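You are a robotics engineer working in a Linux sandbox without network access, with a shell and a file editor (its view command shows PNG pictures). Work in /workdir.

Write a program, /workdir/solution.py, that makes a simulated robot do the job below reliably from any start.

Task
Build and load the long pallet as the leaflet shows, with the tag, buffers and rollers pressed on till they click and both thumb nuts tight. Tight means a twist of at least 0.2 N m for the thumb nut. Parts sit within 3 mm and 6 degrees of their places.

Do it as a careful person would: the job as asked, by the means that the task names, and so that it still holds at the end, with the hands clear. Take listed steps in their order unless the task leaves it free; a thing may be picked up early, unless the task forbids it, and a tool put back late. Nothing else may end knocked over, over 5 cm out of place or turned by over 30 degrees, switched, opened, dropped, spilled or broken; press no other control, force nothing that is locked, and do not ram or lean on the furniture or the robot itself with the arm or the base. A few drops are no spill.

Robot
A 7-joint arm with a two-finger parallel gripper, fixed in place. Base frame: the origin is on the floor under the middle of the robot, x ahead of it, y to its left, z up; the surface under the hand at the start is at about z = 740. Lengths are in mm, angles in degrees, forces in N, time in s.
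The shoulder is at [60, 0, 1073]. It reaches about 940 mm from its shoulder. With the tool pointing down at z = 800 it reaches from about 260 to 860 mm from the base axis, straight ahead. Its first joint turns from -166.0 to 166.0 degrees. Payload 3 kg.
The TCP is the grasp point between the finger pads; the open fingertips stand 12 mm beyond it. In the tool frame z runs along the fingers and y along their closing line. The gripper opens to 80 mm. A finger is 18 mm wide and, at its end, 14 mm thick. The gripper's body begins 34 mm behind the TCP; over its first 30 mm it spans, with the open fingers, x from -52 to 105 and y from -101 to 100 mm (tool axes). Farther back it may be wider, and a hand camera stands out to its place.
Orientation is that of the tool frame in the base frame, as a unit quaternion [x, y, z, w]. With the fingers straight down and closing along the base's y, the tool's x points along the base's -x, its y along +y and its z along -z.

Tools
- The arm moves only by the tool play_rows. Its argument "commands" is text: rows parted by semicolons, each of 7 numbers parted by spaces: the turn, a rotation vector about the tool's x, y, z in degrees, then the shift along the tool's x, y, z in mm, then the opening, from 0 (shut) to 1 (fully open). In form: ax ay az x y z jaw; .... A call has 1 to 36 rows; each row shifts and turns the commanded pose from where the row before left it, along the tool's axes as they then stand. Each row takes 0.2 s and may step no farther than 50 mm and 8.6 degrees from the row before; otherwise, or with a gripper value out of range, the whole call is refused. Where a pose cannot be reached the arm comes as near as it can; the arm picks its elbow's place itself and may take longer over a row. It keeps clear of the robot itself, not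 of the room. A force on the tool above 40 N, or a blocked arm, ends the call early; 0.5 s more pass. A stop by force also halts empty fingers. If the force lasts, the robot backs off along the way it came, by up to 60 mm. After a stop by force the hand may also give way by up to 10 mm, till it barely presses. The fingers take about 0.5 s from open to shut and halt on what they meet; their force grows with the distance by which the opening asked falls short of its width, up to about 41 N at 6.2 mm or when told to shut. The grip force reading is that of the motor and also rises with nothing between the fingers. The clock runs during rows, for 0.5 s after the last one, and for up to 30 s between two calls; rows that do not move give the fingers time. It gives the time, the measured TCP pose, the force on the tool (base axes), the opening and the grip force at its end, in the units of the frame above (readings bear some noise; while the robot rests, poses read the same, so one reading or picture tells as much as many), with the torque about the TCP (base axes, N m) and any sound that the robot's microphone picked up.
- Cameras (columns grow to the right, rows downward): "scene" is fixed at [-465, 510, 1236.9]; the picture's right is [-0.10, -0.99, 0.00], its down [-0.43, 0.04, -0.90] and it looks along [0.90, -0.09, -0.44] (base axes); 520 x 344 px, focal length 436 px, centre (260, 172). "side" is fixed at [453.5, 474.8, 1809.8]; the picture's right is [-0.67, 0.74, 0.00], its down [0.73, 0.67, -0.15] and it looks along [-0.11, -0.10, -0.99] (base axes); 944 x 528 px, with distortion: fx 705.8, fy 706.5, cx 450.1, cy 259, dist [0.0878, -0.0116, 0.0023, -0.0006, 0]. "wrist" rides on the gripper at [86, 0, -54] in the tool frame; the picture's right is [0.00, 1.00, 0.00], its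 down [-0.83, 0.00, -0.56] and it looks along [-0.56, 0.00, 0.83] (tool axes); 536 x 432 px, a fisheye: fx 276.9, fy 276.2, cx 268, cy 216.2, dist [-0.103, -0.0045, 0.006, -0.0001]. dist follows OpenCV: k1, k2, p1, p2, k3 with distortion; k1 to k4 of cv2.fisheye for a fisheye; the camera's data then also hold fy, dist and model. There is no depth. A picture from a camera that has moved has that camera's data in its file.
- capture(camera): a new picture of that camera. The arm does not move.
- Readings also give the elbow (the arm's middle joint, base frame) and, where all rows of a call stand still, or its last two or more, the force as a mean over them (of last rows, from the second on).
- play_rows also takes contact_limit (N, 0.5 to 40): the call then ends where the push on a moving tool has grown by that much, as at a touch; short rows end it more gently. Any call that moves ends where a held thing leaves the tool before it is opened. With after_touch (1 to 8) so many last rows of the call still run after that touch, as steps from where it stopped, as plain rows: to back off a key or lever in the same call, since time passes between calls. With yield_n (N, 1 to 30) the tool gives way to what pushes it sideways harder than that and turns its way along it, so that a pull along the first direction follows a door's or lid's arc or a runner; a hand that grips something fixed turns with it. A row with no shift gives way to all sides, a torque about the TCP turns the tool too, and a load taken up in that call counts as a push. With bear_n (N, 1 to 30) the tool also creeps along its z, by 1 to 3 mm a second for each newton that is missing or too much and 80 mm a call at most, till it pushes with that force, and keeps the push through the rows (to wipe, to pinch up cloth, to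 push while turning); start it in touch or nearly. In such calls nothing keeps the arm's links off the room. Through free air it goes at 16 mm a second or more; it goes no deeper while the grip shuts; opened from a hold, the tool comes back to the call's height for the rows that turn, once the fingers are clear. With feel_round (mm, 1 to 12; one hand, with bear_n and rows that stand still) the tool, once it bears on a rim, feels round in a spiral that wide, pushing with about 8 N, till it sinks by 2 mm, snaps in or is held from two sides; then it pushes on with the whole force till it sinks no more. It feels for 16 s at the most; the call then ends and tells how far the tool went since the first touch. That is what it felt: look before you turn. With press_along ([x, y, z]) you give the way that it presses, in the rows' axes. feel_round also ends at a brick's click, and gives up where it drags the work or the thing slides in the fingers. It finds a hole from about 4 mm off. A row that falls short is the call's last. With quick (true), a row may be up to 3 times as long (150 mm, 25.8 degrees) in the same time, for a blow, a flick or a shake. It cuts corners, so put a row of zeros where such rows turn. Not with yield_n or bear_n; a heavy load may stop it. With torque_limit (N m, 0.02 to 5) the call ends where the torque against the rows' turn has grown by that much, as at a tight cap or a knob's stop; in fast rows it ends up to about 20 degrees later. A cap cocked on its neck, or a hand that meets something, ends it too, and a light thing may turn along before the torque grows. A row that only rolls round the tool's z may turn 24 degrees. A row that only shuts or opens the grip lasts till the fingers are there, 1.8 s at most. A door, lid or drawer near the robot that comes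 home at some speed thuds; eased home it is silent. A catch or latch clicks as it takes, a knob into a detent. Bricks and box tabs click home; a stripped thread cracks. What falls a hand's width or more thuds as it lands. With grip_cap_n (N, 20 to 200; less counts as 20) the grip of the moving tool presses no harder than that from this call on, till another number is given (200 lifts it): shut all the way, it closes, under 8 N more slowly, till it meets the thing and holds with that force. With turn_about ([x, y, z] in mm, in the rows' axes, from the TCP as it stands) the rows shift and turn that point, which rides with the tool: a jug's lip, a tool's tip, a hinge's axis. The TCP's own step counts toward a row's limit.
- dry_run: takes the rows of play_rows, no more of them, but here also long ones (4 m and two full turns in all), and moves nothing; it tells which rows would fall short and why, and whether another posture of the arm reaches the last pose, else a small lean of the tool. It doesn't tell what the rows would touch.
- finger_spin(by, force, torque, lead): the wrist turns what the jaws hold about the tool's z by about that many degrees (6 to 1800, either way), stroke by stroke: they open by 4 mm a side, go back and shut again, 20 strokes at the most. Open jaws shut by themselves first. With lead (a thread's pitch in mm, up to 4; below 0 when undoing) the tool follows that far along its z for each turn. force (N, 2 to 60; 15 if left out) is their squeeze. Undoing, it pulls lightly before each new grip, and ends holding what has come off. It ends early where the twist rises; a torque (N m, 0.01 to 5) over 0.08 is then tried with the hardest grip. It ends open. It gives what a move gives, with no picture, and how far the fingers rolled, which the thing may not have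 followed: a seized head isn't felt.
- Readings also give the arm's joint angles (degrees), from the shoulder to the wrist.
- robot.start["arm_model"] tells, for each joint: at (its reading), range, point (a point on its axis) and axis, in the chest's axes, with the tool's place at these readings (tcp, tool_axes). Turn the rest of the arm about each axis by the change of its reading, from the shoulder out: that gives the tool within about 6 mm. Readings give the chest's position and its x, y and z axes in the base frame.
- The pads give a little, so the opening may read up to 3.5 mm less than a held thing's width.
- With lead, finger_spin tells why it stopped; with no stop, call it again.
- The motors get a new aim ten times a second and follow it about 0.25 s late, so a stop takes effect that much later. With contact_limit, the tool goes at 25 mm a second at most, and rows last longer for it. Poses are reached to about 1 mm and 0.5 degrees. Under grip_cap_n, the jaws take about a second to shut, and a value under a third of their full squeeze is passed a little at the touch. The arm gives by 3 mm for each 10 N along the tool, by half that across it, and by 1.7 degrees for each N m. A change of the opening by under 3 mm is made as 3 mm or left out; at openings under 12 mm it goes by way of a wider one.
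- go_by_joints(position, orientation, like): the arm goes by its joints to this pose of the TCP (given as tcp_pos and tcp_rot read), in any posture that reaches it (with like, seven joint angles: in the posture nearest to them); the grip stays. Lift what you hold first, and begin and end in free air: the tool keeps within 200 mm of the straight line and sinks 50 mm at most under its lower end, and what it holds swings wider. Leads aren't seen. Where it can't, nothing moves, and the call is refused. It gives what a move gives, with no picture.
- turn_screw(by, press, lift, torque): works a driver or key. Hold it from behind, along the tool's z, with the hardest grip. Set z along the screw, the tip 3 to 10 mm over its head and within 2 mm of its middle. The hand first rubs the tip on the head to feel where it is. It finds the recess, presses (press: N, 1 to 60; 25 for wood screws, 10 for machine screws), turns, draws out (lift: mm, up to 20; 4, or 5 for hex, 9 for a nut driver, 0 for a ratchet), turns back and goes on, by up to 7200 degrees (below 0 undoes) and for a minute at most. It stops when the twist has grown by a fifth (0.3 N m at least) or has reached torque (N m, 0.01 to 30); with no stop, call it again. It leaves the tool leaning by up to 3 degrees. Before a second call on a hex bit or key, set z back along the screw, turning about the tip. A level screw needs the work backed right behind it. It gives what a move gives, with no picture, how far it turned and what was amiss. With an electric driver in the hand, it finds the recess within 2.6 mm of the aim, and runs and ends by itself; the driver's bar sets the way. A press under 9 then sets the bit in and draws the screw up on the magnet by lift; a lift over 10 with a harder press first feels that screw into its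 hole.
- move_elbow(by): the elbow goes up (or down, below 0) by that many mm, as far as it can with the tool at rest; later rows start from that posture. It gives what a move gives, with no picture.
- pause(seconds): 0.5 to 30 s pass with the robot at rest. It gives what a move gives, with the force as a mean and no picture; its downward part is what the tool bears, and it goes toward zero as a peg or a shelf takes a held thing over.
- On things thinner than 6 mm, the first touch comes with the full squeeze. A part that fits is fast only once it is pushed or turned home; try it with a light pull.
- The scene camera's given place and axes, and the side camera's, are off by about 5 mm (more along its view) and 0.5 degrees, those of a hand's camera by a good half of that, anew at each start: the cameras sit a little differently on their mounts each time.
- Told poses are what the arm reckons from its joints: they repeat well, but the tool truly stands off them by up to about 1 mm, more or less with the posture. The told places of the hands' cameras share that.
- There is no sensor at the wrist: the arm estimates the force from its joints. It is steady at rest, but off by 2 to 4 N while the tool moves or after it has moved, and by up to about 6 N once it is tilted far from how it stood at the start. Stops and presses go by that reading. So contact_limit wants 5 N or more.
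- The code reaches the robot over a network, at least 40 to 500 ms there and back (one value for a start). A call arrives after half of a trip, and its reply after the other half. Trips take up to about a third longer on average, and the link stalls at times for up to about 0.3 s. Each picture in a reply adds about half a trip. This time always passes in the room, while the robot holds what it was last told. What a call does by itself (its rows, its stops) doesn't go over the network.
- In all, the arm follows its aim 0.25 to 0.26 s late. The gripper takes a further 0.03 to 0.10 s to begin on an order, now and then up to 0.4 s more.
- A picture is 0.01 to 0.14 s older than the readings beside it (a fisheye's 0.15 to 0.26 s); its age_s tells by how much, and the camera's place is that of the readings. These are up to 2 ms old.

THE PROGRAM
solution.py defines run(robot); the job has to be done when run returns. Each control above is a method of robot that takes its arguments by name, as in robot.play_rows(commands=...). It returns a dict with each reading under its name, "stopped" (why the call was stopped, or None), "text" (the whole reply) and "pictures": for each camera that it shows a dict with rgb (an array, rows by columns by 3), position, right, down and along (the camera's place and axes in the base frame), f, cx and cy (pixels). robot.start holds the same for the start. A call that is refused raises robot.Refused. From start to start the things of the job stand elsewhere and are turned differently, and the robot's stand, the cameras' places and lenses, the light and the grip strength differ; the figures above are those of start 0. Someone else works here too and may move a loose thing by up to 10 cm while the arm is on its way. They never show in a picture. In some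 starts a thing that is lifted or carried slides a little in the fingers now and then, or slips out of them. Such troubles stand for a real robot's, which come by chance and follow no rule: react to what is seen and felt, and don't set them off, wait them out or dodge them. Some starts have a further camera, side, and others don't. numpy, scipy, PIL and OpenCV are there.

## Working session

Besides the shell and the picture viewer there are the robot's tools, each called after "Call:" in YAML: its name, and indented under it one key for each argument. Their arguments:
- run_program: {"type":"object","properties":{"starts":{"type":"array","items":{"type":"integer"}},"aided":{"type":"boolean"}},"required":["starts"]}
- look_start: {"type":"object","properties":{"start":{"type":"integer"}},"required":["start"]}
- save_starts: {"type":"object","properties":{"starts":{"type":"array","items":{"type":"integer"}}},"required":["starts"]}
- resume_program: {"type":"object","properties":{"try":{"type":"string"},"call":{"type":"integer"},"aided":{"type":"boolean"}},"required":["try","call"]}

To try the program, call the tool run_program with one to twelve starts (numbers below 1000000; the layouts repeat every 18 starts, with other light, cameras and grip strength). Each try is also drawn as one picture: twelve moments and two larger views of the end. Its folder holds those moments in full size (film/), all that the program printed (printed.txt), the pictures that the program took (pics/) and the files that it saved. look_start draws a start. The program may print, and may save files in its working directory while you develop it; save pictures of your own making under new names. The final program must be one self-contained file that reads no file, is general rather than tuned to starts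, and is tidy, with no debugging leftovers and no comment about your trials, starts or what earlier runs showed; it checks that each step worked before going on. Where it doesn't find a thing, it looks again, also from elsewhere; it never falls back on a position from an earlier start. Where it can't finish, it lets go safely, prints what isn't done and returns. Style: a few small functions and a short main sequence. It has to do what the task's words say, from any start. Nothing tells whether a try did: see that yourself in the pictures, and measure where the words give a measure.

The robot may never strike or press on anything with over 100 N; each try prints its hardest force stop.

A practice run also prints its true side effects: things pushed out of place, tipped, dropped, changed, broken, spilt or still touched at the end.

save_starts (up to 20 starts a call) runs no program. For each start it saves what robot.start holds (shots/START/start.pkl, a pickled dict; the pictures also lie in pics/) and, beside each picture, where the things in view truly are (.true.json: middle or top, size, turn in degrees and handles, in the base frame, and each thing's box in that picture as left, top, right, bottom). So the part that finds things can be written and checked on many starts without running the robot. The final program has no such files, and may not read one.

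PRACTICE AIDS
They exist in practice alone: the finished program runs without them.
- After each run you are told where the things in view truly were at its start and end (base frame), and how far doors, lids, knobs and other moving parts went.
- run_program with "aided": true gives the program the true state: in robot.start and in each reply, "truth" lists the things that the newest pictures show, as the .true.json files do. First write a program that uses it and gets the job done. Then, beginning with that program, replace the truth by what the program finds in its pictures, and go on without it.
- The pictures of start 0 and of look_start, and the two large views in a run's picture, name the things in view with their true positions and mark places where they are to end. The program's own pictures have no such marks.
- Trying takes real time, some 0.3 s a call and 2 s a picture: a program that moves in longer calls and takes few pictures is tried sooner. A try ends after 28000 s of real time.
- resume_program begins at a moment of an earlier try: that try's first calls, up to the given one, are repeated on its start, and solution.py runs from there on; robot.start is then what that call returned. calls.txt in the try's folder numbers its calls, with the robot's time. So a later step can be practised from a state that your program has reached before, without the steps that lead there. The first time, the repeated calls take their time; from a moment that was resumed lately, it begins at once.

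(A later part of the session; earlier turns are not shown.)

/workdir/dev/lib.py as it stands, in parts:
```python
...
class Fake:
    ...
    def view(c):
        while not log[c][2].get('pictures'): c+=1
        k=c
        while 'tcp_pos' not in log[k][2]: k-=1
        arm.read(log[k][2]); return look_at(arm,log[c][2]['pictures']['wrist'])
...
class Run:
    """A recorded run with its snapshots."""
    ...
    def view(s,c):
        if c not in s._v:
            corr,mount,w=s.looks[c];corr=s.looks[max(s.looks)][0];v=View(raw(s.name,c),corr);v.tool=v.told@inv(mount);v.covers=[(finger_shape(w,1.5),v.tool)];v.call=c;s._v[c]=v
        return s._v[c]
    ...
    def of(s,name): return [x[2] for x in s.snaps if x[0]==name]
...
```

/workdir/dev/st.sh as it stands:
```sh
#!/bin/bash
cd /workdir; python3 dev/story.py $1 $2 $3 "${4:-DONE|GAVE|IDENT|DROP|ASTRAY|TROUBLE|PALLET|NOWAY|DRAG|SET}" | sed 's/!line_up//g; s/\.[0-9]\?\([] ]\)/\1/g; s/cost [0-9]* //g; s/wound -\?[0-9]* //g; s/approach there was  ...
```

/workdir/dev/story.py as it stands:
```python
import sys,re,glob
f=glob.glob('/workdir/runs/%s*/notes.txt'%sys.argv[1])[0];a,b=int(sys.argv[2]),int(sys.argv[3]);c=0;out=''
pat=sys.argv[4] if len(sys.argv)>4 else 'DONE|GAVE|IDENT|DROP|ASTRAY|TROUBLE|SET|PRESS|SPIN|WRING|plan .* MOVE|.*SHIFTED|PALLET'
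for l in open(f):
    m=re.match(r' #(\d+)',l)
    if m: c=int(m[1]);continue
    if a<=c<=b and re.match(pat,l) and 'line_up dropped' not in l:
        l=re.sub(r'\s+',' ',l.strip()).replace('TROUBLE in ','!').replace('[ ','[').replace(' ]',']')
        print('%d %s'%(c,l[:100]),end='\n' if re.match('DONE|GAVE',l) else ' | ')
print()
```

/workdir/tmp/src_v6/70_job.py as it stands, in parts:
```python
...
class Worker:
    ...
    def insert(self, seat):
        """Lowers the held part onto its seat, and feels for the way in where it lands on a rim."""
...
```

Call:
run_program:
  starts: [136,137,138,139,140,141,142,143,144,145,146,147]

```text
start 136: the program ran to its end; ended at 1404 s after 599 calls; force stops 0; side effects: none; picture: runs/024_start136/film.png
truly, at the start (base frame, mm): dowel pin middle [501.0, 437.0, 765.0], turned -45.0 degrees; nest block middle [279.0, 831.0, 756.0], turned -44.0 degrees; terminal strip middle [86.0, 763.0, 756.0], turned 162.0 degrees; dowel pin middle [540.0, 398.0, 765.0], turned -45.0 degrees; nest block middle [228.0, 780.0, 756.0], turned -47.0 degrees; terminal strip middle [177.0, 629.0, 756.0], turned 160.0 degrees; sensor flag middle [537.0, 304.0, 768.0], turned -45.0 degrees; corner roller middle [403.0, 399.0, 755.0], turned 108.0 degrees; corner roller middle [626.0, 484.0, 755.0], turned -45.0 degrees; corner roller middle [564.0, 421.0, 755.0], turned 143.0 degrees; corner roller middle [596.0, 551.0, 755.0], turned 101.0 degrees; end buffer middle [351.0, 472.0, 757.0], turned -159.0 degrees; thumb nut middle [657.0, 456.0, 756.0], turned -48.0 degrees; end buffer middle [468.0, 413.0, 757.0], turned -49.0 degrees; thumb nut middle [635.0, 253.0, 748.0], turned -37.0 degrees; data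 tag middle [585.0, 352.0, 758.0], turned -45.0 degrees
truly, at the end (base frame, mm): dowel pin middle [346.0, 632.0, 773.0], turned -26.0 degrees; nest block middle [390.0, 588.0, 774.0], turned -45.0 degrees; terminal strip middle [389.0, 588.0, 785.0], turned 135.0 degrees; dowel pin middle [387.0, 672.0, 773.0], turned -22.0 degrees; nest block middle [430.0, 628.0, 774.0], turned -45.0 degrees; terminal strip middle [431.0, 628.0, 785.0], turned 135.0 degrees; sensor flag middle [339.0, 594.0, 785.0], turned -45.0 degrees; corner roller middle [365.0, 724.0, 775.0], turned 142.0 degrees; corner roller middle [455.0, 492.0, 775.0], turned -37.0 degrees; corner roller middle [294.0, 654.0, 775.0], turned 171.0 degrees; corner roller middle [526.0, 562.0, 775.0], turned 99.0 degrees; end buffer middle [324.0, 695.0, 775.0], turned -45.0 degrees; thumb nut middle [474.0, 585.0, 785.0], turned -57.0 degrees; end buffer middle [496.0, 522.0, 775.0], turned -46.0 degrees; thumb nut middle [433.0, 544.0, 785.0], turned -30.0 degrees; data tag middle [344.0, 675.0, 767.0], turned 8.0 degrees
The pallet is built and loaded.

start 137: the program crashed; ended at 3001 s after 1202 calls; force stops 0; side effects: none; picture: runs/024_start137/film.png
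truly, at the start (base frame, mm): dowel pin middle [571.0, 296.0, 765.0], turned -45.0 degrees; nest block middle [350.0, 689.0, 756.0], turned -44.0 degrees; terminal strip middle [251.0, 590.0, 756.0], turned -48.0 degrees; dowel pin middle [610.0, 257.0, 765.0], turned -45.0 degrees; nest block middle [301.0, 529.0, 756.0], turned 46.0 degrees; terminal strip middle [295.0, 394.0, 754.0], turned -16.0 degrees; sensor flag middle [608.0, 163.0, 768.0], turned -45.0 degrees; corner roller middle [614.0, 380.0, 755.0], turned -50.0 degrees; corner roller middle [697.0, 343.0, 755.0], turned -45.0 degrees; corner roller middle [528.0, 197.0, 755.0], turned -119.0 degrees; corner roller middle [592.0, 344.0, 755.0], turned 84.0 degrees; end buffer middle [497.0, 255.0, 757.0], turned 121.0 degrees; thumb nut middle [742.0, 297.0, 756.0], turned -45.0 degrees; end buffer middle [455.0, 281.0, 757.0], turned -160.0 degrees; thumb nut middle [729.0, 237.0, 756.0], turned -10.0 degrees; data tag middle [656.0, 211.0, 758.0], turned -45.0 degrees
truly, at the end (base frame, mm): dowel pin middle [457.0, 531.0, 773.0], turned -21.0 degrees; nest block middle [501.0, 488.0, 774.0], turned -45.0 degrees; terminal strip middle [251.0, 590.0, 756.0], turned -48.0 degrees; dowel pin middle [417.0, 490.0, 773.0], turned -18.0 degrees; nest block middle [461.0, 446.0, 774.0], turned 135.0 degrees; terminal strip middle [294.0, 393.0, 754.0], turned -16.0 degrees; sensor flag middle [410.0, 453.0, 785.0], turned -45.0 degrees; corner roller middle [526.0, 351.0, 775.0], turned -31.0 degrees; corner roller middle [597.0, 421.0, 775.0], turned -37.0 degrees; corner roller middle [436.0, 583.0, 775.0], turned -92.0 degrees; corner roller middle [365.0, 512.0, 775.0], turned 94.0 degrees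; end buffer middle [395.0, 553.0, 775.0], turned 135.0 degrees; thumb nut middle [545.0, 443.0, 785.0], turned -50.0 degrees; end buffer middle [567.0, 380.0, 775.0], turned 135.0 degrees; thumb nut middle [773.0, 202.0, 749.0], turned 90.0 degrees; data tag middle [414.0, 533.0, 767.0], turned -1.0 degrees
robot time is up

start 138: the program ran to its end; ended at 1083 s after 461 calls; force stops 0; side effects: none; picture: runs/024_start138/film.png
truly, at the start (base frame, mm): dowel pin middle [571.0, 296.0, 765.0], turned -45.0 degrees; nest block middle [350.0, 689.0, 756.0], turned -43.0 degrees; terminal strip middle [251.0, 590.0, 756.0], turned -48.0 degrees; dowel pin middle [610.0, 257.0, 765.0], turned -45.0 degrees; nest block middle [299.0, 639.0, 756.0], turned -47.0 degrees; terminal strip middle [223.0, 521.0, 756.0], turned 174.0 degrees; sensor flag middle [608.0, 163.0, 768.0], turned -45.0 degrees; corner roller middle [424.0, 318.0, 755.0], turned 67.0 degrees; corner roller middle [545.0, 534.0, 755.0], turned -42.0 degrees; corner roller middle [691.0, 381.0, 755.0], turned -5.0 degrees; corner roller middle [464.0, 270.0, 755.0], turned 55.0 degrees; end buffer middle [517.0, 282.0, 757.0], turned 137.0 degrees; thumb nut middle [670.0, 300.0, 756.0], turned 47.0 degrees; end buffer middle [558.0, 237.0, 757.0], turned -152.0 degrees; thumb nut middle [714.0, 101.0, 748.0], turned -138.0 degrees; data tag middle [656.0, 211.0, 758.0], turned -45.0 degrees
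truly, at the end (base frame, mm): dowel pin middle [416.0, 490.0, 773.0], turned -17.0 degrees; nest block middle [502.0, 487.0, 774.0], turned -45.0 degrees; terminal strip middle [460.0, 446.0, 785.0], turned -45.0 degrees; dowel pin middle [458.0, 531.0, 773.0], turned -21.0 degrees; nest block middle [460.0, 446.0, 774.0], turned -45.0 degrees; terminal strip middle [501.0, 487.0, 785.0], turned 135.0 degrees; sensor flag middle [410.0, 452.0, 785.0], turned -45.0 degrees; corner roller middle [436.0, 583.0, 775.0], turned 88.0 degrees; corner roller middle [525.0, 350.0, 775.0], turned -53.0 degrees; corner roller middle [596.0, 421.0, 775.0], turned 8.0 degrees; corner roller middle [365.0, 512.0, 775.0], turned 79.0 degrees; end buffer middle [566.0, 380.0, 775.0], turned 135.0 degrees; thumb nut middle [545.0, 443.0, 785.0], turned 39.0 degrees; end buffer middle [395.0, 553.0, 775.0], turned -45.0 degrees; thumb nut middle [504.0, 402.0, 785.0], turned -127.0 degrees; data tag middle [414.0, 533.0, 767.0], turned 13.0 degrees
The pallet is built and loaded.

start 139: the program ran to its end; ended at 1099 s after 457 calls; force stops 0; side effects: none; picture: runs/024_start139/film.png
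truly, at the start (base frame, mm): dowel pin middle [571.0, 366.0, 765.0], turned -45.0 degrees; nest block middle [374.0, 764.0, 756.0], turned 138.0 degrees; terminal strip middle [251.0, 661.0, 756.0], turned -48.0 degrees; dowel pin middle [610.0, 327.0, 765.0], turned -45.0 degrees; nest block middle [328.0, 707.0, 756.0], turned -44.0 degrees; terminal strip middle [291.0, 460.0, 753.0], turned -29.0 degrees; sensor flag middle [608.0, 233.0, 768.0], turned -45.0 degrees; corner roller middle [697.0, 403.0, 755.0], turned -69.0 degrees; corner roller middle [564.0, 590.0, 755.0], turned -54.0 degrees; corner roller middle [592.0, 398.0, 755.0], turned 15.0 degrees; corner roller middle [654.0, 371.0, 755.0], turned -45.0 degrees; end buffer middle [499.0, 358.0, 757.0], turned -96.0 degrees; thumb nut middle [764.0, 351.0, 756.0], turned 101.0 degrees; end buffer middle [534.0, 310.0, 757.0], turned 169.0 degrees; thumb nut middle [566.0, 193.0, 753.0], turned -45.0 degrees; data tag middle [656.0, 281.0, 758.0], turned -45.0 degrees
truly, at the end (base frame, mm): dowel pin middle [458.0, 602.0, 773.0], turned -23.0 degrees; nest block middle [460.0, 516.0, 774.0], turned 135.0 degrees; terminal strip middle [460.0, 517.0, 785.0], turned -45.0 degrees; dowel pin middle [416.0, 561.0, 773.0], turned -12.0 degrees; nest block middle [501.0, 558.0, 774.0], turned -45.0 degrees; terminal strip middle [501.0, 558.0, 785.0], turned -45.0 degrees; sensor flag middle [410.0, 523.0, 785.0], turned -45.0 degrees; corner roller middle [436.0, 653.0, 775.0], turned -40.0 degrees; corner roller middle [365.0, 583.0, 775.0], turned -51.0 degrees; corner roller middle [525.0, 421.0, 775.0], turned 13.0 degrees; corner roller middle [596.0, 491.0, 775.0], turned -36.0 degrees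; end buffer middle [395.0, 624.0, 775.0], turned -45.0 degrees; thumb nut middle [545.0, 513.0, 785.0], turned 105.0 degrees; end buffer middle [566.0, 450.0, 775.0], turned 135.0 degrees; thumb nut middle [504.0, 473.0, 785.0], turned -60.0 degrees; data tag middle [414.0, 604.0, 767.0], turned 11.0 degrees
The pallet is built and loaded.

start 140: the program ran to its end; ended at 1095 s after 520 calls; force stops 0; side effects: none; picture: runs/024_start140/film.png
truly, at the start (base frame, mm): dowel pin middle [571.0, 437.0, 765.0], turned -45.0 degrees; nest block middle [350.0, 831.0, 756.0], turned -43.0 degrees; terminal strip middle [136.0, 678.0, 748.0], turned -43.0 degrees; dowel pin middle [610.0, 398.0, 765.0], turned -45.0 degrees; nest block middle [299.0, 780.0, 756.0], turned -47.0 degrees; terminal strip middle [246.0, 624.0, 756.0], turned 180.0 degrees; sensor flag middle [608.0, 304.0, 768.0], turned -45.0 degrees; corner roller middle [496.0, 416.0, 755.0], turned 65.0 degrees; corner roller middle [663.0, 505.0, 755.0], turned -132.0 degrees; corner roller middle [409.0, 465.0, 755.0], turned 92.0 degrees; corner roller middle [541.0, 325.0, 755.0], turned 102.0 degrees; end buffer middle [696.0, 475.0, 757.0], turned -61.0 degrees; thumb nut middle [773.0, 456.0, 756.0], turned -29.0 degrees; end buffer middle [581.0, 375.0, 757.0], turned 73.0 degrees; thumb nut middle [714.0, 368.0, 756.0], turned -42.0 degrees; data tag middle [656.0, 352.0, 758.0], turned -45.0 degrees
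truly, at the end (base frame, mm): dowel pin middle [458.0, 673.0, 773.0], turned -28.0 degrees; nest block middle [460.0, 587.0, 774.0], turned -45.0 degrees; terminal strip middle [460.0, 588.0, 785.0], turned -45.0 degrees; dowel pin middle [416.0, 631.0, 773.0], turned -19.0 degrees; nest block middle [502.0, 628.0, 774.0], turned -45.0 degrees; terminal strip middle [502.0, 628.0, 785.0], turned 135.0 degrees; sensor flag middle [410.0, 594.0, 785.0], turned -45.0 degrees; corner roller middle [365.0, 654.0, 775.0], turned 85.0 degrees; corner roller middle [525.0, 492.0, 775.0], turned -127.0 degrees; corner roller middle [596.0, 562.0, 775.0], turned 86.0 degrees; corner roller middle [436.0, 724.0, 775.0], turned 124.0 degrees; end buffer middle [566.0, 521.0, 775.0], turned -45.0 degrees; thumb nut middle [504.0, 544.0, 785.0], turned -44.0 degrees; end buffer middle [395.0, 695.0, 775.0], turned 134.0 degrees; thumb nut middle [545.0, 584.0, 785.0], turned -50.0 degrees; data tag middle [414.0, 675.0, 767.0], turned -7.0 degrees
The pallet is built and loaded.

start 141: the program ran to its end; ended at 972 s after 413 calls; force stops 0; side effects: none; picture: runs/024_start141/film.png
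truly, at the start (base frame, mm): dowel pin middle [607.0, 331.0, 765.0], turned -45.0 degrees; nest block middle [385.0, 725.0, 756.0], turned -43.0 degrees; terminal strip middle [272.0, 549.0, 756.0], turned -66.0 degrees; dowel pin middle [646.0, 292.0, 765.0], turned -45.0 degrees; nest block middle [334.0, 674.0, 756.0], turned -47.0 degrees; terminal strip middle [177.0, 623.0, 756.0], turned 118.0 degrees; sensor flag middle [643.0, 198.0, 768.0], turned -45.0 degrees; corner roller middle [693.0, 417.0, 755.0], turned -45.0 degrees; corner roller middle [561.0, 312.0, 755.0], turned 114.0 degrees; corner roller middle [624.0, 360.0, 755.0], turned 69.0 degrees; corner roller middle [677.0, 313.0, 755.0], turned -85.0 degrees; end buffer middle [519.0, 339.0, 757.0], turned 137.0 degrees; thumb nut middle [774.0, 301.0, 756.0], turned -48.0 degrees; end buffer middle [617.0, 271.0, 757.0], turned -121.0 degrees; thumb nut middle [593.0, 149.0, 748.0], turned 170.0 degrees; data tag middle [692.0, 246.0, 758.0], turned -45.0 degrees
truly, at the end (base frame, mm): dowel pin middle [493.0, 566.0, 773.0], turned -26.0 degrees; nest block middle [495.0, 481.0, 774.0], turned -45.0 degrees; terminal strip middle [495.0, 481.0, 785.0], turned -45.0 degrees; dowel pin middle [452.0, 525.0, 773.0], turned -23.0 degrees; nest block middle [537.0, 522.0, 774.0], turned -45.0 degrees; terminal strip middle [537.0, 523.0, 785.0], turned 135.0 degrees; sensor flag middle [445.0, 487.0, 785.0], turned -45.0 degrees; corner roller middle [400.0, 547.0, 775.0], turned -17.0 degrees; corner roller middle [471.0, 618.0, 775.0], turned 135.0 degrees; corner roller middle [561.0, 386.0, 775.0], turned 69.0 degrees; corner roller middle [632.0, 456.0, 775.0], turned -78.0 degrees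; end buffer middle [602.0, 415.0, 775.0], turned 135.0 degrees; thumb nut middle [581.0, 478.0, 785.0], turned -47.0 degrees; end buffer middle [430.0, 588.0, 775.0], turned -45.0 degrees; thumb nut middle [539.0, 437.0, 785.0], turned 171.0 degrees; data tag middle [450.0, 569.0, 767.0], turned -9.0 degrees
The pallet is built and loaded.

start 142: the program ran to its end; ended at 1662 s after 747 calls; force stops 0; side effects: none; picture: runs/024_start142/film.png
truly, at the start (base frame, mm): dowel pin middle [430.0, 366.0, 765.0], turned -45.0 degrees; nest block middle [209.0, 760.0, 756.0], turned -44.0 degrees; terminal strip middle [112.0, 569.0, 756.0], turned -175.0 degrees; dowel pin middle [469.0, 327.0, 765.0], turned -45.0 degrees; nest block middle [100.0, 776.0, 756.0], turned -40.0 degrees; terminal strip middle [131.0, 487.0, 754.0], turned -141.0 degrees; sensor flag middle [467.0, 233.0, 768.0], turned -45.0 degrees; corner roller middle [516.0, 453.0, 755.0], turned -45.0 degrees; corner roller middle [348.0, 331.0, 755.0], turned 128.0 degrees; corner roller middle [511.0, 501.0, 755.0], turned -18.0 degrees; corner roller middle [477.0, 397.0, 755.0], turned -112.0 degrees; end buffer middle [269.0, 385.0, 757.0], turned 129.0 degrees; thumb nut middle [415.0, 209.0, 749.0], turned 45.0 degrees; end buffer middle [421.0, 279.0, 757.0], turned -45.0 degrees; thumb nut middle [573.0, 149.0, 748.0], turned 32.0 degrees; data tag middle [515.0, 281.0, 758.0], turned -45.0 degrees
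truly, at the end (base frame, mm): dowel pin middle [275.0, 560.0, 773.0], turned -15.0 degrees; nest block middle [319.0, 516.0, 774.0], turned -45.0 degrees; terminal strip middle [318.0, 516.0, 785.0], turned 135.0 degrees; dowel pin middle [316.0, 601.0, 773.0], turned -17.0 degrees; nest block middle [360.0, 558.0, 774.0], turned -45.0 degrees; terminal strip middle [360.0, 557.0, 785.0], turned -45.0 degrees; sensor flag middle [268.0, 523.0, 785.0], turned -44.0 degrees; corner roller middle [384.0, 421.0, 775.0], turned -50.0 degrees; corner roller middle [223.0, 583.0, 775.0], turned 141.0 degrees; corner roller middle [455.0, 491.0, 775.0], turned 24.0 degrees; corner roller middle [294.0, 653.0, 775.0], turned -85.0 degrees; end buffer middle [253.0, 624.0, 775.0], turned 135.0 degrees; thumb nut middle [362.0, 472.0, 785.0], turned 50.0 degrees; end buffer middle [425.0, 450.0, 775.0], turned -45.0 degrees; thumb nut middle [403.0, 513.0, 785.0], turned 56.0 degrees; data tag middle [273.0, 604.0, 767.0], turned 6.0 degrees
The pallet is built and loaded.

start 143: the program ran to its end; ended at 1065 s after 443 calls; force stops 0; side effects: none; picture: runs/024_start143/film.png
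truly, at the start (base frame, mm): dowel pin middle [571.0, 366.0, 765.0], turned -45.0 degrees; nest block middle [350.0, 760.0, 756.0], turned -44.0 degrees; terminal strip middle [267.0, 518.0, 756.0], turned -107.0 degrees; dowel pin middle [610.0, 327.0, 765.0], turned -45.0 degrees; nest block middle [299.0, 709.0, 756.0], turned -47.0 degrees; terminal strip middle [246.0, 629.0, 756.0], turned -125.0 degrees; sensor flag middle [608.0, 233.0, 768.0], turned -45.0 degrees; corner roller middle [573.0, 578.0, 755.0], turned 133.0 degrees; corner roller middle [697.0, 414.0, 755.0], turned -45.0 degrees; corner roller middle [472.0, 355.0, 755.0], turned 162.0 degrees; corner roller middle [621.0, 399.0, 755.0], turned 177.0 degrees; end buffer middle [523.0, 318.0, 757.0], turned -45.0 degrees; thumb nut middle [735.0, 351.0, 756.0], turned 65.0 degrees; end buffer middle [562.0, 279.0, 757.0], turned -45.0 degrees; thumb nut middle [763.0, 200.0, 748.0], turned -9.0 degrees; data tag middle [656.0, 281.0, 758.0], turned -45.0 degrees
truly, at the end (base frame, mm): dowel pin middle [416.0, 561.0, 773.0], turned -20.0 degrees; nest block middle [460.0, 518.0, 774.0], turned -45.0 degrees; terminal strip middle [460.0, 517.0, 785.0], turned -45.0 degrees; dowel pin middle [457.0, 601.0, 773.0], turned -31.0 degrees; nest block middle [501.0, 557.0, 774.0], turned -45.0 degrees; terminal strip middle [501.0, 557.0, 785.0], turned -45.0 degrees; sensor flag middle [409.0, 523.0, 785.0], turned -46.0 degrees; corner roller middle [365.0, 583.0, 775.0], turned 135.0 degrees; corner roller middle [525.0, 421.0, 775.0], turned -41.0 degrees; corner roller middle [596.0, 491.0, 775.0], turned -177.0 degrees; corner roller middle [436.0, 653.0, 775.0], turned -172.0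 degrees; end buffer middle [395.0, 624.0, 775.0], turned -45.0 degrees; thumb nut middle [504.0, 473.0, 785.0], turned 56.0 degrees; end buffer middle [566.0, 451.0, 775.0], turned -45.0 degrees; thumb nut middle [545.0, 514.0, 785.0], turned -7.0 degrees; data tag middle [414.0, 604.0, 767.0], turned 0.0 degrees
The pallet is built and loaded.

start 144: the program ran to its end; ended at 1154 s after 494 calls; force stops 0; side effects: none; picture: runs/024_start144/film.png
truly, at the start (base frame, mm): dowel pin middle [501.0, 296.0, 765.0], turned -45.0 degrees; nest block middle [279.0, 689.0, 756.0], turned -44.0 degrees; terminal strip middle [211.0, 442.0, 756.0], turned 5.0 degrees; dowel pin middle [540.0, 257.0, 765.0], turned -45.0 degrees; nest block middle [187.0, 680.0, 756.0], turned -30.0 degrees; terminal strip middle [99.0, 564.0, 756.0], turned 15.0 degrees; sensor flag middle [537.0, 163.0, 768.0], turned -45.0 degrees; corner roller middle [309.0, 366.0, 755.0], turned -7.0 degrees; corner roller middle [569.0, 359.0, 755.0], turned 57.0 degrees; corner roller middle [582.0, 286.0, 755.0], turned 52.0 degrees; corner roller middle [599.0, 415.0, 755.0], turned -26.0 degrees; end buffer middle [410.0, 245.0, 757.0], turned 87.0 degrees; thumb nut middle [682.0, 350.0, 753.0], turned 153.0 degrees; end buffer middle [490.0, 251.0, 757.0], turned 70.0 degrees; thumb nut middle [643.0, 115.0, 748.0], turned -28.0 degrees; data tag middle [585.0, 211.0, 758.0], turned -45.0 degrees
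truly, at the end (base frame, mm): dowel pin middle [387.0, 531.0, 773.0], turned -27.0 degrees; nest block middle [390.0, 446.0, 774.0], turned -45.0 degrees; terminal strip middle [390.0, 446.0, 785.0], turned -46.0 degrees; dowel pin middle [346.0, 490.0, 773.0], turned -6.0 degrees; nest block middle [430.0, 487.0, 774.0], turned -45.0 degrees; terminal strip middle [430.0, 486.0, 785.0], turned -45.0 degrees; sensor flag middle [339.0, 453.0, 785.0], turned -45.0 degrees; corner roller middle [365.0, 583.0, 775.0], turned 8.0 degrees; corner roller middle [294.0, 512.0, 775.0], turned 85.0 degrees; corner roller middle [526.0, 421.0, 775.0], turned 78.0 degrees; corner roller middle [455.0, 350.0, 775.0], turned -17.0 degrees; end buffer middle [496.0, 380.0, 775.0], turned 135.0 degrees; thumb nut middle [433.0, 402.0, 785.0], turned -114.0 degrees; end buffer middle [324.0, 553.0, 775.0], turned 135.0 degrees; thumb nut middle [474.0, 443.0, 785.0], turned -14.0 degrees; data tag middle [344.0, 533.0, 767.0], turned 4.0 degrees
The pallet is built and loaded.

start 145: the program ran to its end; ended at 1056 s after 464 calls; force stops 0; side effects: none; picture: runs/024_start145/film.png
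truly, at the start (base frame, mm): dowel pin middle [536.0, 331.0, 765.0], turned -45.0 degrees; nest block middle [315.0, 725.0, 756.0], turned -44.0 degrees; terminal strip middle [97.0, 605.0, 756.0], turned 18.0 degrees; dowel pin middle [575.0, 292.0, 765.0], turned -45.0 degrees; nest block middle [264.0, 674.0, 756.0], turned -47.0 degrees; terminal strip middle [188.0, 487.0, 752.0], turned -26.0 degrees; sensor flag middle [573.0, 198.0, 768.0], turned -45.0 degrees; corner roller middle [587.0, 369.0, 755.0], turned -31.0 degrees; corner roller middle [667.0, 400.0, 755.0], turned -7.0 degrees; corner roller middle [353.0, 390.0, 755.0], turned 134.0 degrees; corner roller middle [619.0, 336.0, 755.0], turned -45.0 degrees; end buffer middle [530.0, 273.0, 757.0], turned 36.0 degrees; thumb nut middle [708.0, 361.0, 756.0], turned -87.0 degrees; end buffer middle [460.0, 318.0, 757.0], turned 141.0 degrees; thumb nut middle [678.0, 198.0, 748.0], turned 118.0 degrees; data tag middle [621.0, 246.0, 758.0], turned -45.0 degrees
truly, at the end (base frame, mm): dowel pin middle [381.0, 525.0, 773.0], turned -27.0 degrees; nest block middle [425.0, 481.0, 774.0], turned -45.0 degrees; terminal strip middle [425.0, 482.0, 785.0], turned -45.0 degrees; dowel pin middle [422.0, 566.0, 773.0], turned -7.0 degrees; nest block middle [466.0, 523.0, 774.0], turned -45.0 degrees; terminal strip middle [465.0, 523.0, 785.0], turned -45.0 degrees; sensor flag middle [375.0, 488.0, 785.0], turned 135.0 degrees; corner roller middle [490.0, 386.0, 775.0], turned -13.0 degrees; corner roller middle [401.0, 618.0, 775.0], turned 16.0 degrees; corner roller middle [561.0, 456.0, 775.0], turned 120.0 degrees; corner roller middle [330.0, 548.0, 775.0], turned -12.0 degrees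; end buffer middle [359.0, 588.0, 775.0], turned 135.0 degrees; thumb nut middle [510.0, 478.0, 785.0], turned -99.0 degrees; end buffer middle [531.0, 415.0, 775.0], turned 135.0 degrees; thumb nut middle [469.0, 438.0, 785.0], turned 122.0 degrees; data tag middle [379.0, 569.0, 767.0], turned -38.0 degrees
The pallet is built and loaded.

start 146: the program ran to its end; ended at 1031 s after 410 calls; force stops 0; side effects: none; picture: runs/024_start146/film.png
truly, at the start (base frame, mm): dowel pin middle [465.0, 402.0, 765.0], turned -45.0 degrees; nest block middle [244.0, 795.0, 756.0], turned -44.0 degrees; terminal strip middle [179.0, 661.0, 756.0], turned -31.0 degrees; dowel pin middle [504.0, 363.0, 765.0], turned -45.0 degrees; nest block middle [193.0, 745.0, 756.0], turned -47.0 degrees; terminal strip middle [53.0, 634.0, 754.0], turned 32.0 degrees; sensor flag middle [502.0, 269.0, 768.0], turned -45.0 degrees; corner roller middle [448.0, 367.0, 755.0], turned -117.0 degrees; corner roller middle [590.0, 449.0, 755.0], turned -45.0 degrees; corner roller middle [446.0, 634.0, 755.0], turned -40.0 degrees; corner roller middle [554.0, 431.0, 755.0], turned -25.0 degrees; end buffer middle [499.0, 452.0, 757.0], turned -165.0 degrees; thumb nut middle [651.0, 432.0, 756.0], turned 122.0 degrees; end buffer middle [414.0, 322.0, 757.0], turned 76.0 degrees; thumb nut middle [638.0, 295.0, 748.0], turned 53.0 degrees; data tag middle [550.0, 317.0, 758.0], turned -45.0 degrees
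truly, at the end (base frame, mm): dowel pin middle [311.0, 596.0, 773.0], turned -29.0 degrees; nest block middle [355.0, 552.0, 774.0], turned -45.0 degrees; terminal strip middle [354.0, 553.0, 785.0], turned -45.0 degrees; dowel pin middle [352.0, 637.0, 773.0], turned -17.0 degrees; nest block middle [395.0, 593.0, 774.0], turned -45.0 degrees; terminal strip middle [395.0, 593.0, 785.0], turned 135.0 degrees; sensor flag middle [304.0, 559.0, 785.0], turned -45.0 degrees; corner roller middle [419.0, 456.0, 775.0], turned -111.0 degrees; corner roller middle [259.0, 618.0, 775.0], turned -14.0 degrees; corner roller middle [330.0, 689.0, 775.0], turned -36.0 degrees; corner roller middle [490.0, 527.0, 775.0], turned -12.0 degrees; end buffer middle [461.0, 486.0, 775.0], turned 135.0 degrees; thumb nut middle [439.0, 549.0, 785.0], turned 126.0 degrees; end buffer middle [289.0, 659.0, 775.0], turned 135.0 degrees; thumb nut middle [398.0, 508.0, 785.0], turned 64.0 degrees; data tag middle [308.0, 639.0, 767.0], turned 7.0 degrees
The pallet is built and loaded.

start 147: the program ran to its end; ended at 982 s after 427 calls; force stops 0; side effects: none; picture: runs/024_start147/film.png
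truly, at the start (base frame, mm): dowel pin middle [430.0, 366.0, 765.0], turned -45.0 degrees; nest block middle [209.0, 760.0, 756.0], turned -44.0 degrees; terminal strip middle [110.0, 661.0, 756.0], turned -48.0 degrees; dowel pin middle [469.0, 327.0, 765.0], turned -45.0 degrees; nest block middle [158.0, 709.0, 756.0], turned -47.0 degrees; terminal strip middle [-1.0, 641.0, 756.0], turned 122.0 degrees; sensor flag middle [467.0, 233.0, 768.0], turned -45.0 degrees; corner roller middle [434.0, 410.0, 755.0], turned 22.0 degrees; corner roller middle [572.0, 431.0, 755.0], turned 161.0 degrees; corner roller middle [353.0, 346.0, 755.0], turned -51.0 degrees; corner roller middle [521.0, 441.0, 755.0], turned -141.0 degrees; end buffer middle [532.0, 482.0, 757.0], turned -127.0 degrees; thumb nut middle [631.0, 365.0, 756.0], turned 141.0 degrees; end buffer middle [383.0, 310.0, 757.0], turned 10.0 degrees; thumb nut middle [537.0, 165.0, 748.0], turned -134.0 degrees; data tag middle [515.0, 281.0, 758.0], turned -45.0 degrees
truly, at the end (base frame, mm): dowel pin middle [275.0, 561.0, 773.0], turned -35.0 degrees; nest block middle [318.0, 517.0, 774.0], turned -45.0 degrees; terminal strip middle [318.0, 516.0, 785.0], turned -46.0 degrees; dowel pin middle [316.0, 601.0, 773.0], turned -25.0 degrees; nest block middle [359.0, 557.0, 774.0], turned -45.0 degrees; terminal strip middle [360.0, 557.0, 785.0], turned 135.0 degrees; sensor flag middle [268.0, 523.0, 785.0], turned -45.0 degrees; corner roller middle [384.0, 421.0, 775.0], turned 63.0 degrees; corner roller middle [223.0, 583.0, 775.0], turned -172.0 degrees; corner roller middle [294.0, 653.0, 775.0], turned -26.0 degrees; corner roller middle [455.0, 491.0, 775.0], turned -135.0 degrees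; end buffer middle [253.0, 624.0, 775.0], turned -45.0 degrees; thumb nut middle [362.0, 473.0, 785.0], turned 134.0 degrees; end buffer middle [425.0, 450.0, 775.0], turned -45.0 degrees; thumb nut middle [403.0, 513.0, 785.0], turned -117.0 degrees; data tag middle [273.0, 604.0, 767.0], turned 11.0 degrees
The pallet is built and loaded.
```

```bash
cd /workdir; for s in 136 138 139 140 141 142 143 144 145 146 147; do echo "== $s $(dev/st.sh 024_start$s 0 2000 'GAVE|IDENT|DROP|ASTRAY|TROUBLE|PALLET|NOWAY|DRAG|SET' | cut -c1-900)"; done; echo == 137; dev/st.sh 024_start137 0 2000 | cut -c1-3000
```

```text
== 136 92  the part slipped out of the fingers | 127 IDENT buffer [144 -39 -8] tilt 0 trust 0.75 | 134 IDENT orange strip [-339 -119 -9] tilt 0 trust 0.69 | 314 !pick the fingers met something on their way down | 349 IDENT block [-215 -48 19] tilt 153 trust 0.24 | 355 IDENT block [-171 -42 16] tilt 167 trust 0.16 | 361 IDENT block [-189 -37 23] tilt 170 trust 0.17 | 367 IDENT block [200 -81 5] tilt 145 trust 0.03 | 374 IDENT orange strip [-338 -119 -9] tilt 0 trust 0.69 | 433 SET DOWN [-239 -44 -7] |  
== 138 98 !approach it was not where it had been seen | 136 IDENT roller [97 -93 -9] tilt 0 trust 0.70 |  
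== 139 274 SET DOWN [-239 15 -9] | 360 SET DOWN [240 -119 -7] |  
== 140 164 !approach it was not where it had been seen | 201 IDENT roller [52 -129 -10] tilt 1 trust 0.67 | 349 SET DOWN [-240 -60 -9] |  
== 141  
== 142 289 SET DOWN [-239 29 -9] | 318  the part slipped out of the fingers | 353 IDENT nut [441 -110 -17] tilt 0 trust 0.67 | 466  the part slipped out of the fingers | 501 IDENT blue strip [-0 29 19] tilt 0 trust 0.69 | 541 ASTRAY flag [-1.02 -1.52 -0.76] tilt 4 | 547 !approach it was not found | 582 IDENT flag [36 -0 16] tilt 90 trust 0.40 | 588 IDENT flag [55 3 8] tilt 90 trust 0.43 | 594 IDENT flag [-79 -188 -11] tilt 63 trust 0.05 | 600 IDENT flag [-108 -4 9] tilt 90 trust 0.36 | 600 NOWAY flag [55 3 8] | 602 NOWAY flag [55 4 8] | 605 DRAG by [18 -31 0] | 605 !noroom | 642 IDENT flag [0 -5 16] tilt 89 trust 0.46 | 648 IDENT flag [-99 33 25] tilt 168 trust 0.23 | 654 IDENT flag [74 -38 21] tilt 15 trust 0.25 | 660 IDENT flag [2 -62 21] tilt 40 trust 0.35 | 660 NOWAY flag [0 -5 16] | 662 NOWAY flag [0 -5 16] | 662 !noroom | 698 IDENT flag [74 2 22] tilt 164 trust 0.33 | 704 IDENT flag [-39 
== 143  
== 144 286 SET DOWN [-240 30 -9] | 363 SET DOWN [280 32 -10] | 381 SET DOWN [299 -60 -2] |  
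== 145 36 !approach it was not where it had been seen | 71 IDENT tag [287 8 -7] tilt 3 trust 0.65 |  
== 146  
== 147  
== 137
 +tag  +buffer  +buffer  +roller  +roller  +roller  +roller  +flag  +dowel  +dowel  +block  +block  +nut 331  the part slipped out of the fingers | 366 IDENT nut [394 15 -11] tilt 106 trust 0.27 | 372 IDENT nut [62 28 20] tilt 0 trust 0.00 | 378 IDENT nut [-86 -3 13] tilt 68 trust 0.22 | 386 IDENT nut [-252 -79 1] tilt 65 trust 0.23 | 402 NOWAY nut [394 19 -17] | 404 NOWAY nut [393 18 -16] | 404 !noroom | 439 IDENT nut [390 21 -12] tilt 58 trust 0.23 | 445 IDENT nut [61 28 19] tilt 0 trust 0.00 | 453 IDENT nut [-220 -66 7] tilt 71 trust 0.18 | 459 IDENT nut [-87 -5 19] tilt 66 trust 0.24 | 477 NOWAY nut [394 18 -17] | 479 NOWAY nut [394 18 -15] | 479 !noroom | 516 IDENT nut [386 19 -11] tilt 40 trust 0.22 | 522 IDENT nut [62 28 20] tilt 0 trust 0.00 | 530 IDENT nut [-228 -76 2] tilt 53 trust 0.22 | 536 IDENT nut [-252 -73 4] tilt 58 trust 0.26 | 552 NOWAY nut [394 19 -17] | 554 NOWAY nut [394 18 -15] | 554 !noroom | 589 IDENT nut [394 17 -10] tilt 154 trust 0.32 | 595 IDENT nut [61 28 20] tilt 0 trust 0.00 | 601 IDENT nut [-87 -5 12] tilt 80 trust 0.21 | 609 IDENT nut [-223 -74 -3] tilt 55 trust 0.00 | 625 NOWAY nut [393 19 -17] | 627 NOWAY nut [393 19 -16] | 627 !noroom | 662 IDENT nut [390 19 -10] tilt 112 trust 0.25 | 669 IDENT nut [-90 -7 19] tilt 57 trust 0.17 | 675 IDENT nut [61 28 26] tilt 179 trust 0.00 | 683 IDENT nut [-231 -74 8] tilt 62 trust 0.24 | 699 NOWAY nut [394 18 -17] | 701 NOWAY nut [393 19 -16] | 701 !noroom | 736 IDENT nut [-249 -72 -3] tilt 97 trust 0.25 | 742 IDENT nut [-228 -87 -4] tilt 76 trust 0.21 | 748 IDENT nut [382 18 -5] tilt 68 trust 0.24 | 755 IDENT nut [-94 -7 21] tilt 65 trust 0.20 | 761 IDENT orange strip [-250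 -74 -9] tilt 0 trust 0.70 | 781 NOWAY nut [394 19 -17] | 783 NOWAY nut [394 18 -16] | 783 !noroom | 822 IDENT nut [-255 -69 -2] tilt 120 trust 0.23 | 828 IDENT nut [61 29 20] tilt 0 trust 0.00 | 836 IDENT nut [393 18 -16] tilt 175 trust 0.66 | 842 IDENT orange strip [97 39 11] tilt 18 trust 0.04 | 850 IDENT orange strip [-250 -74 -8] tilt 0 trust 0.67 | 850 NOWAY nut [393 18 -16] | 852 NOWAY nut [394 18 -16] | 852 !noroom | 887 IDENT nut [-275 -74 -5] tilt 57 trust 0.23 | 893 IDENT nut [-270 -76 -3] tilt 55 trust 0.21 | 899 IDENT nut [-242 -70 -2] tilt 112 trust 0.23 | 905 IDENT nut [-222 -75 -4] tilt 26 trust 0.21 | 911 IDENT orange strip [-146 9 -3] tilt 9 trust 0.01 | 917 IDENT orange strip [-126 7 27] tilt 57 trust 0.03 | 923 IDENT orange strip [59 57 25] tilt 13 trust 0.03 | 929 IDENT orange strip [-250 -75 -9] tilt 0 trust 0.72 | 947 NOWAY nut [394 19 -17] | 949 NOWAY nut [393 18 -16] | 949 !noroom | 984 IDENT nut [-258 -64 -7] tilt 53 trust 0.23 | 990 IDENT nut [-232 -76 -0] tilt 124 trust 0.22 | 998 IDENT nut [390 16 -14] tilt 71 trust 0.24 | 1004 IDENT nut [61 28 20] tilt 0 trust 0.00 | 1010 IDENT orange strip [-127 -3 25] tilt 57 trust 0.03 | 1016 IDENT orange strip [-146 19 -6] tilt 5 trust 0.01 | 1022 IDENT orange strip [65 29 22] tilt 20 trust 0.03 | 1030 IDENT orange strip [-250 -75 -9] ti
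```

View /workdir/runs/024_start137/film.png

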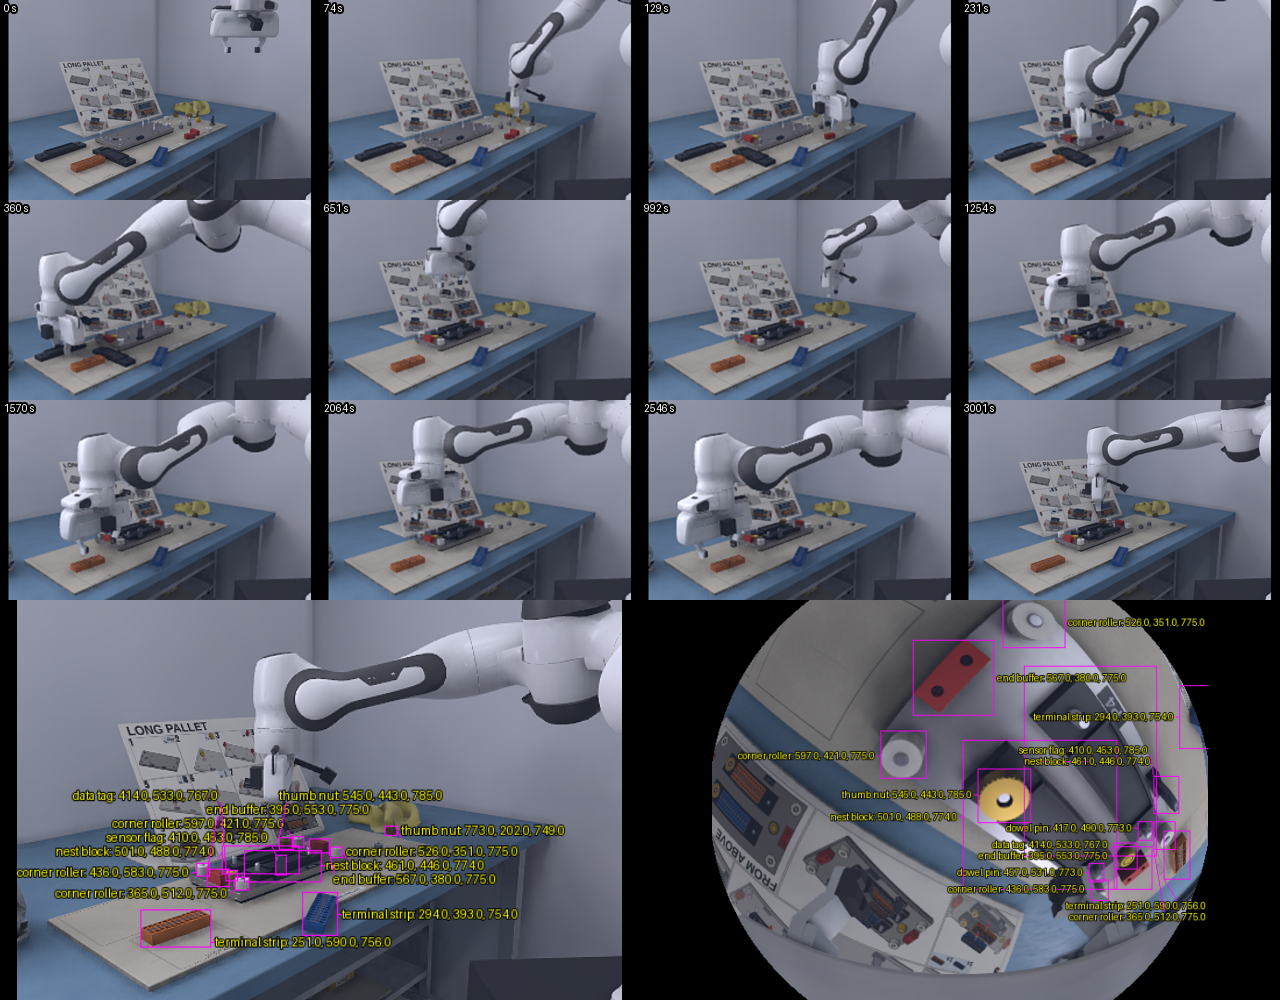

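```bash
cd /workdir; cat dev/pic.py; grep -n -A14 '#330 ' runs/024_start137/notes.txt | cut -c1-220; sed -n '/#400 /,/#406 /p' runs/024_start137/notes.txt | cut -c1-200; cat > tmp/g6.py <<'EOF'
import sys; sys.path.insert(0,'/workdir/dev')
from lib import *
R=Run('024_start137')
cs=[c for c in sorted(R.looks) if 360<c<406];print(cs)
first=R.of('take_stock')[0]['views'];print(first)
ims=[cv2.convertScaleAbs(R.view(c).rgb[:,:,::-1],alpha=1.2) for c in (first[0],cs[0],cs[1],cs[2],cs[-2],cs[-1])]
cv2.imwrite('tmp/a.png',np.vstack([np.hstack(ims[:3]),np.hstack(ims[3:])]))
EOF
python3 tmp/g6.py
```

```text
import sys,glob,json; sys.path.insert(0,'/workdir/dev')
from lib import *
def tile(run,c,pos,size=300,k=4,gain=1.3):
    v=View(raw(run,c));v.rgb=raw(run,c)['rgb'].astype(np.float32);s=int(run.split('start')[1]);return crop(v,[],at(true_pallet(s),pos),size,k,'%s %d'%(run[-2:],c),gain)
if __name__=='__main__':
    T=[]
    for a in sys.argv[1:]:
        run,cs,pos=a.split(':');T+=[tile(run,int(c),eval(pos)) for c in cs.split(',')]
    sheet(T,4)
445: #330 play 2  t 634.5 [729.0, 236.4, 767.5] F [2.4, 0.7, 0.5] w 24.7  
446- #331 play 16  t 635.9 [709.7, 249.3, 820.9] F [0.5, 1.1, -0.7] w 0.0 row 4: the held thing left the tool 
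447-TROUBLE in line_up the part slipped out of the fingers
448- #332 play 4  t 637.4 [709.5, 249.4, 856.1] F [0.5, -0.1, 1.2] w 0.0  
449-recovered
450- #333 play 4  t 638.8 [681.8, 145.5, 937.0] F [0.5, 0.2, 0.2] w 80.0  
451- #334 capture
452- #335 play 5  t 640.5 [582.8, 244.5, 936.9] F [1.1, -0.1, -0.5] w 80.0  
453- #336 capture
454- #337 play 5  t 642.2 [462.6, 364.1, 937.0] F [1.2, 0.7, -1.0] w 80.0  
455- #338 capture
456- #339 play 5  t 644.2 [342.6, 485.0, 937.2] F [-0.4, -0.8, -0.4] w 80.0  
457- #340 capture
458- #341 play 5  t 646.0 [221.7, 605.1, 938.3] F [0.4, -0.4, -0.8] w 80.0  
459- #342 capture
 #400 capture
 #401 play 7  t 795.8 [661.0, 348.4, 936.0] F [0.8, -0.4, -0.3] w 80.0  
 #402 capture
STOCK ora(-249,-74)0.72 blu(-79,-184)0.66/9 thu(394,19)0.60/179
NOWAY thumb nut at [394.1  19.2 -17.2]
 #403 play 8  t 805.5 [780.1, 213.2, 815.1] F [-0.6, 1.5, -0.2] w 80.0  
 #404 capture
examined [-0.4  -0.21  0.98] tilt 176
NOWAY thumb nut at [393.9  18.8 -16.2]
TROUBLE in approach there was no room to grip it
 #405 play 4  t 816.2 [779.3, 211.8, 849.8] F [1.2, 0.4, -1.0] w 80.0  
recovered
 #406 play 5  t 817.8 [681.8, 144.8, 935.2] F [0.4, -0.1, 0.5] w 80.0  
[362, 364, 366, 368, 370, 372, 374, 376, 378, 382, 384, 386, 388, 390, 392, 394, 396, 398, 400, 402, 404]
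[17, 19, 21, 23, 25, 27, 29, 31]
```

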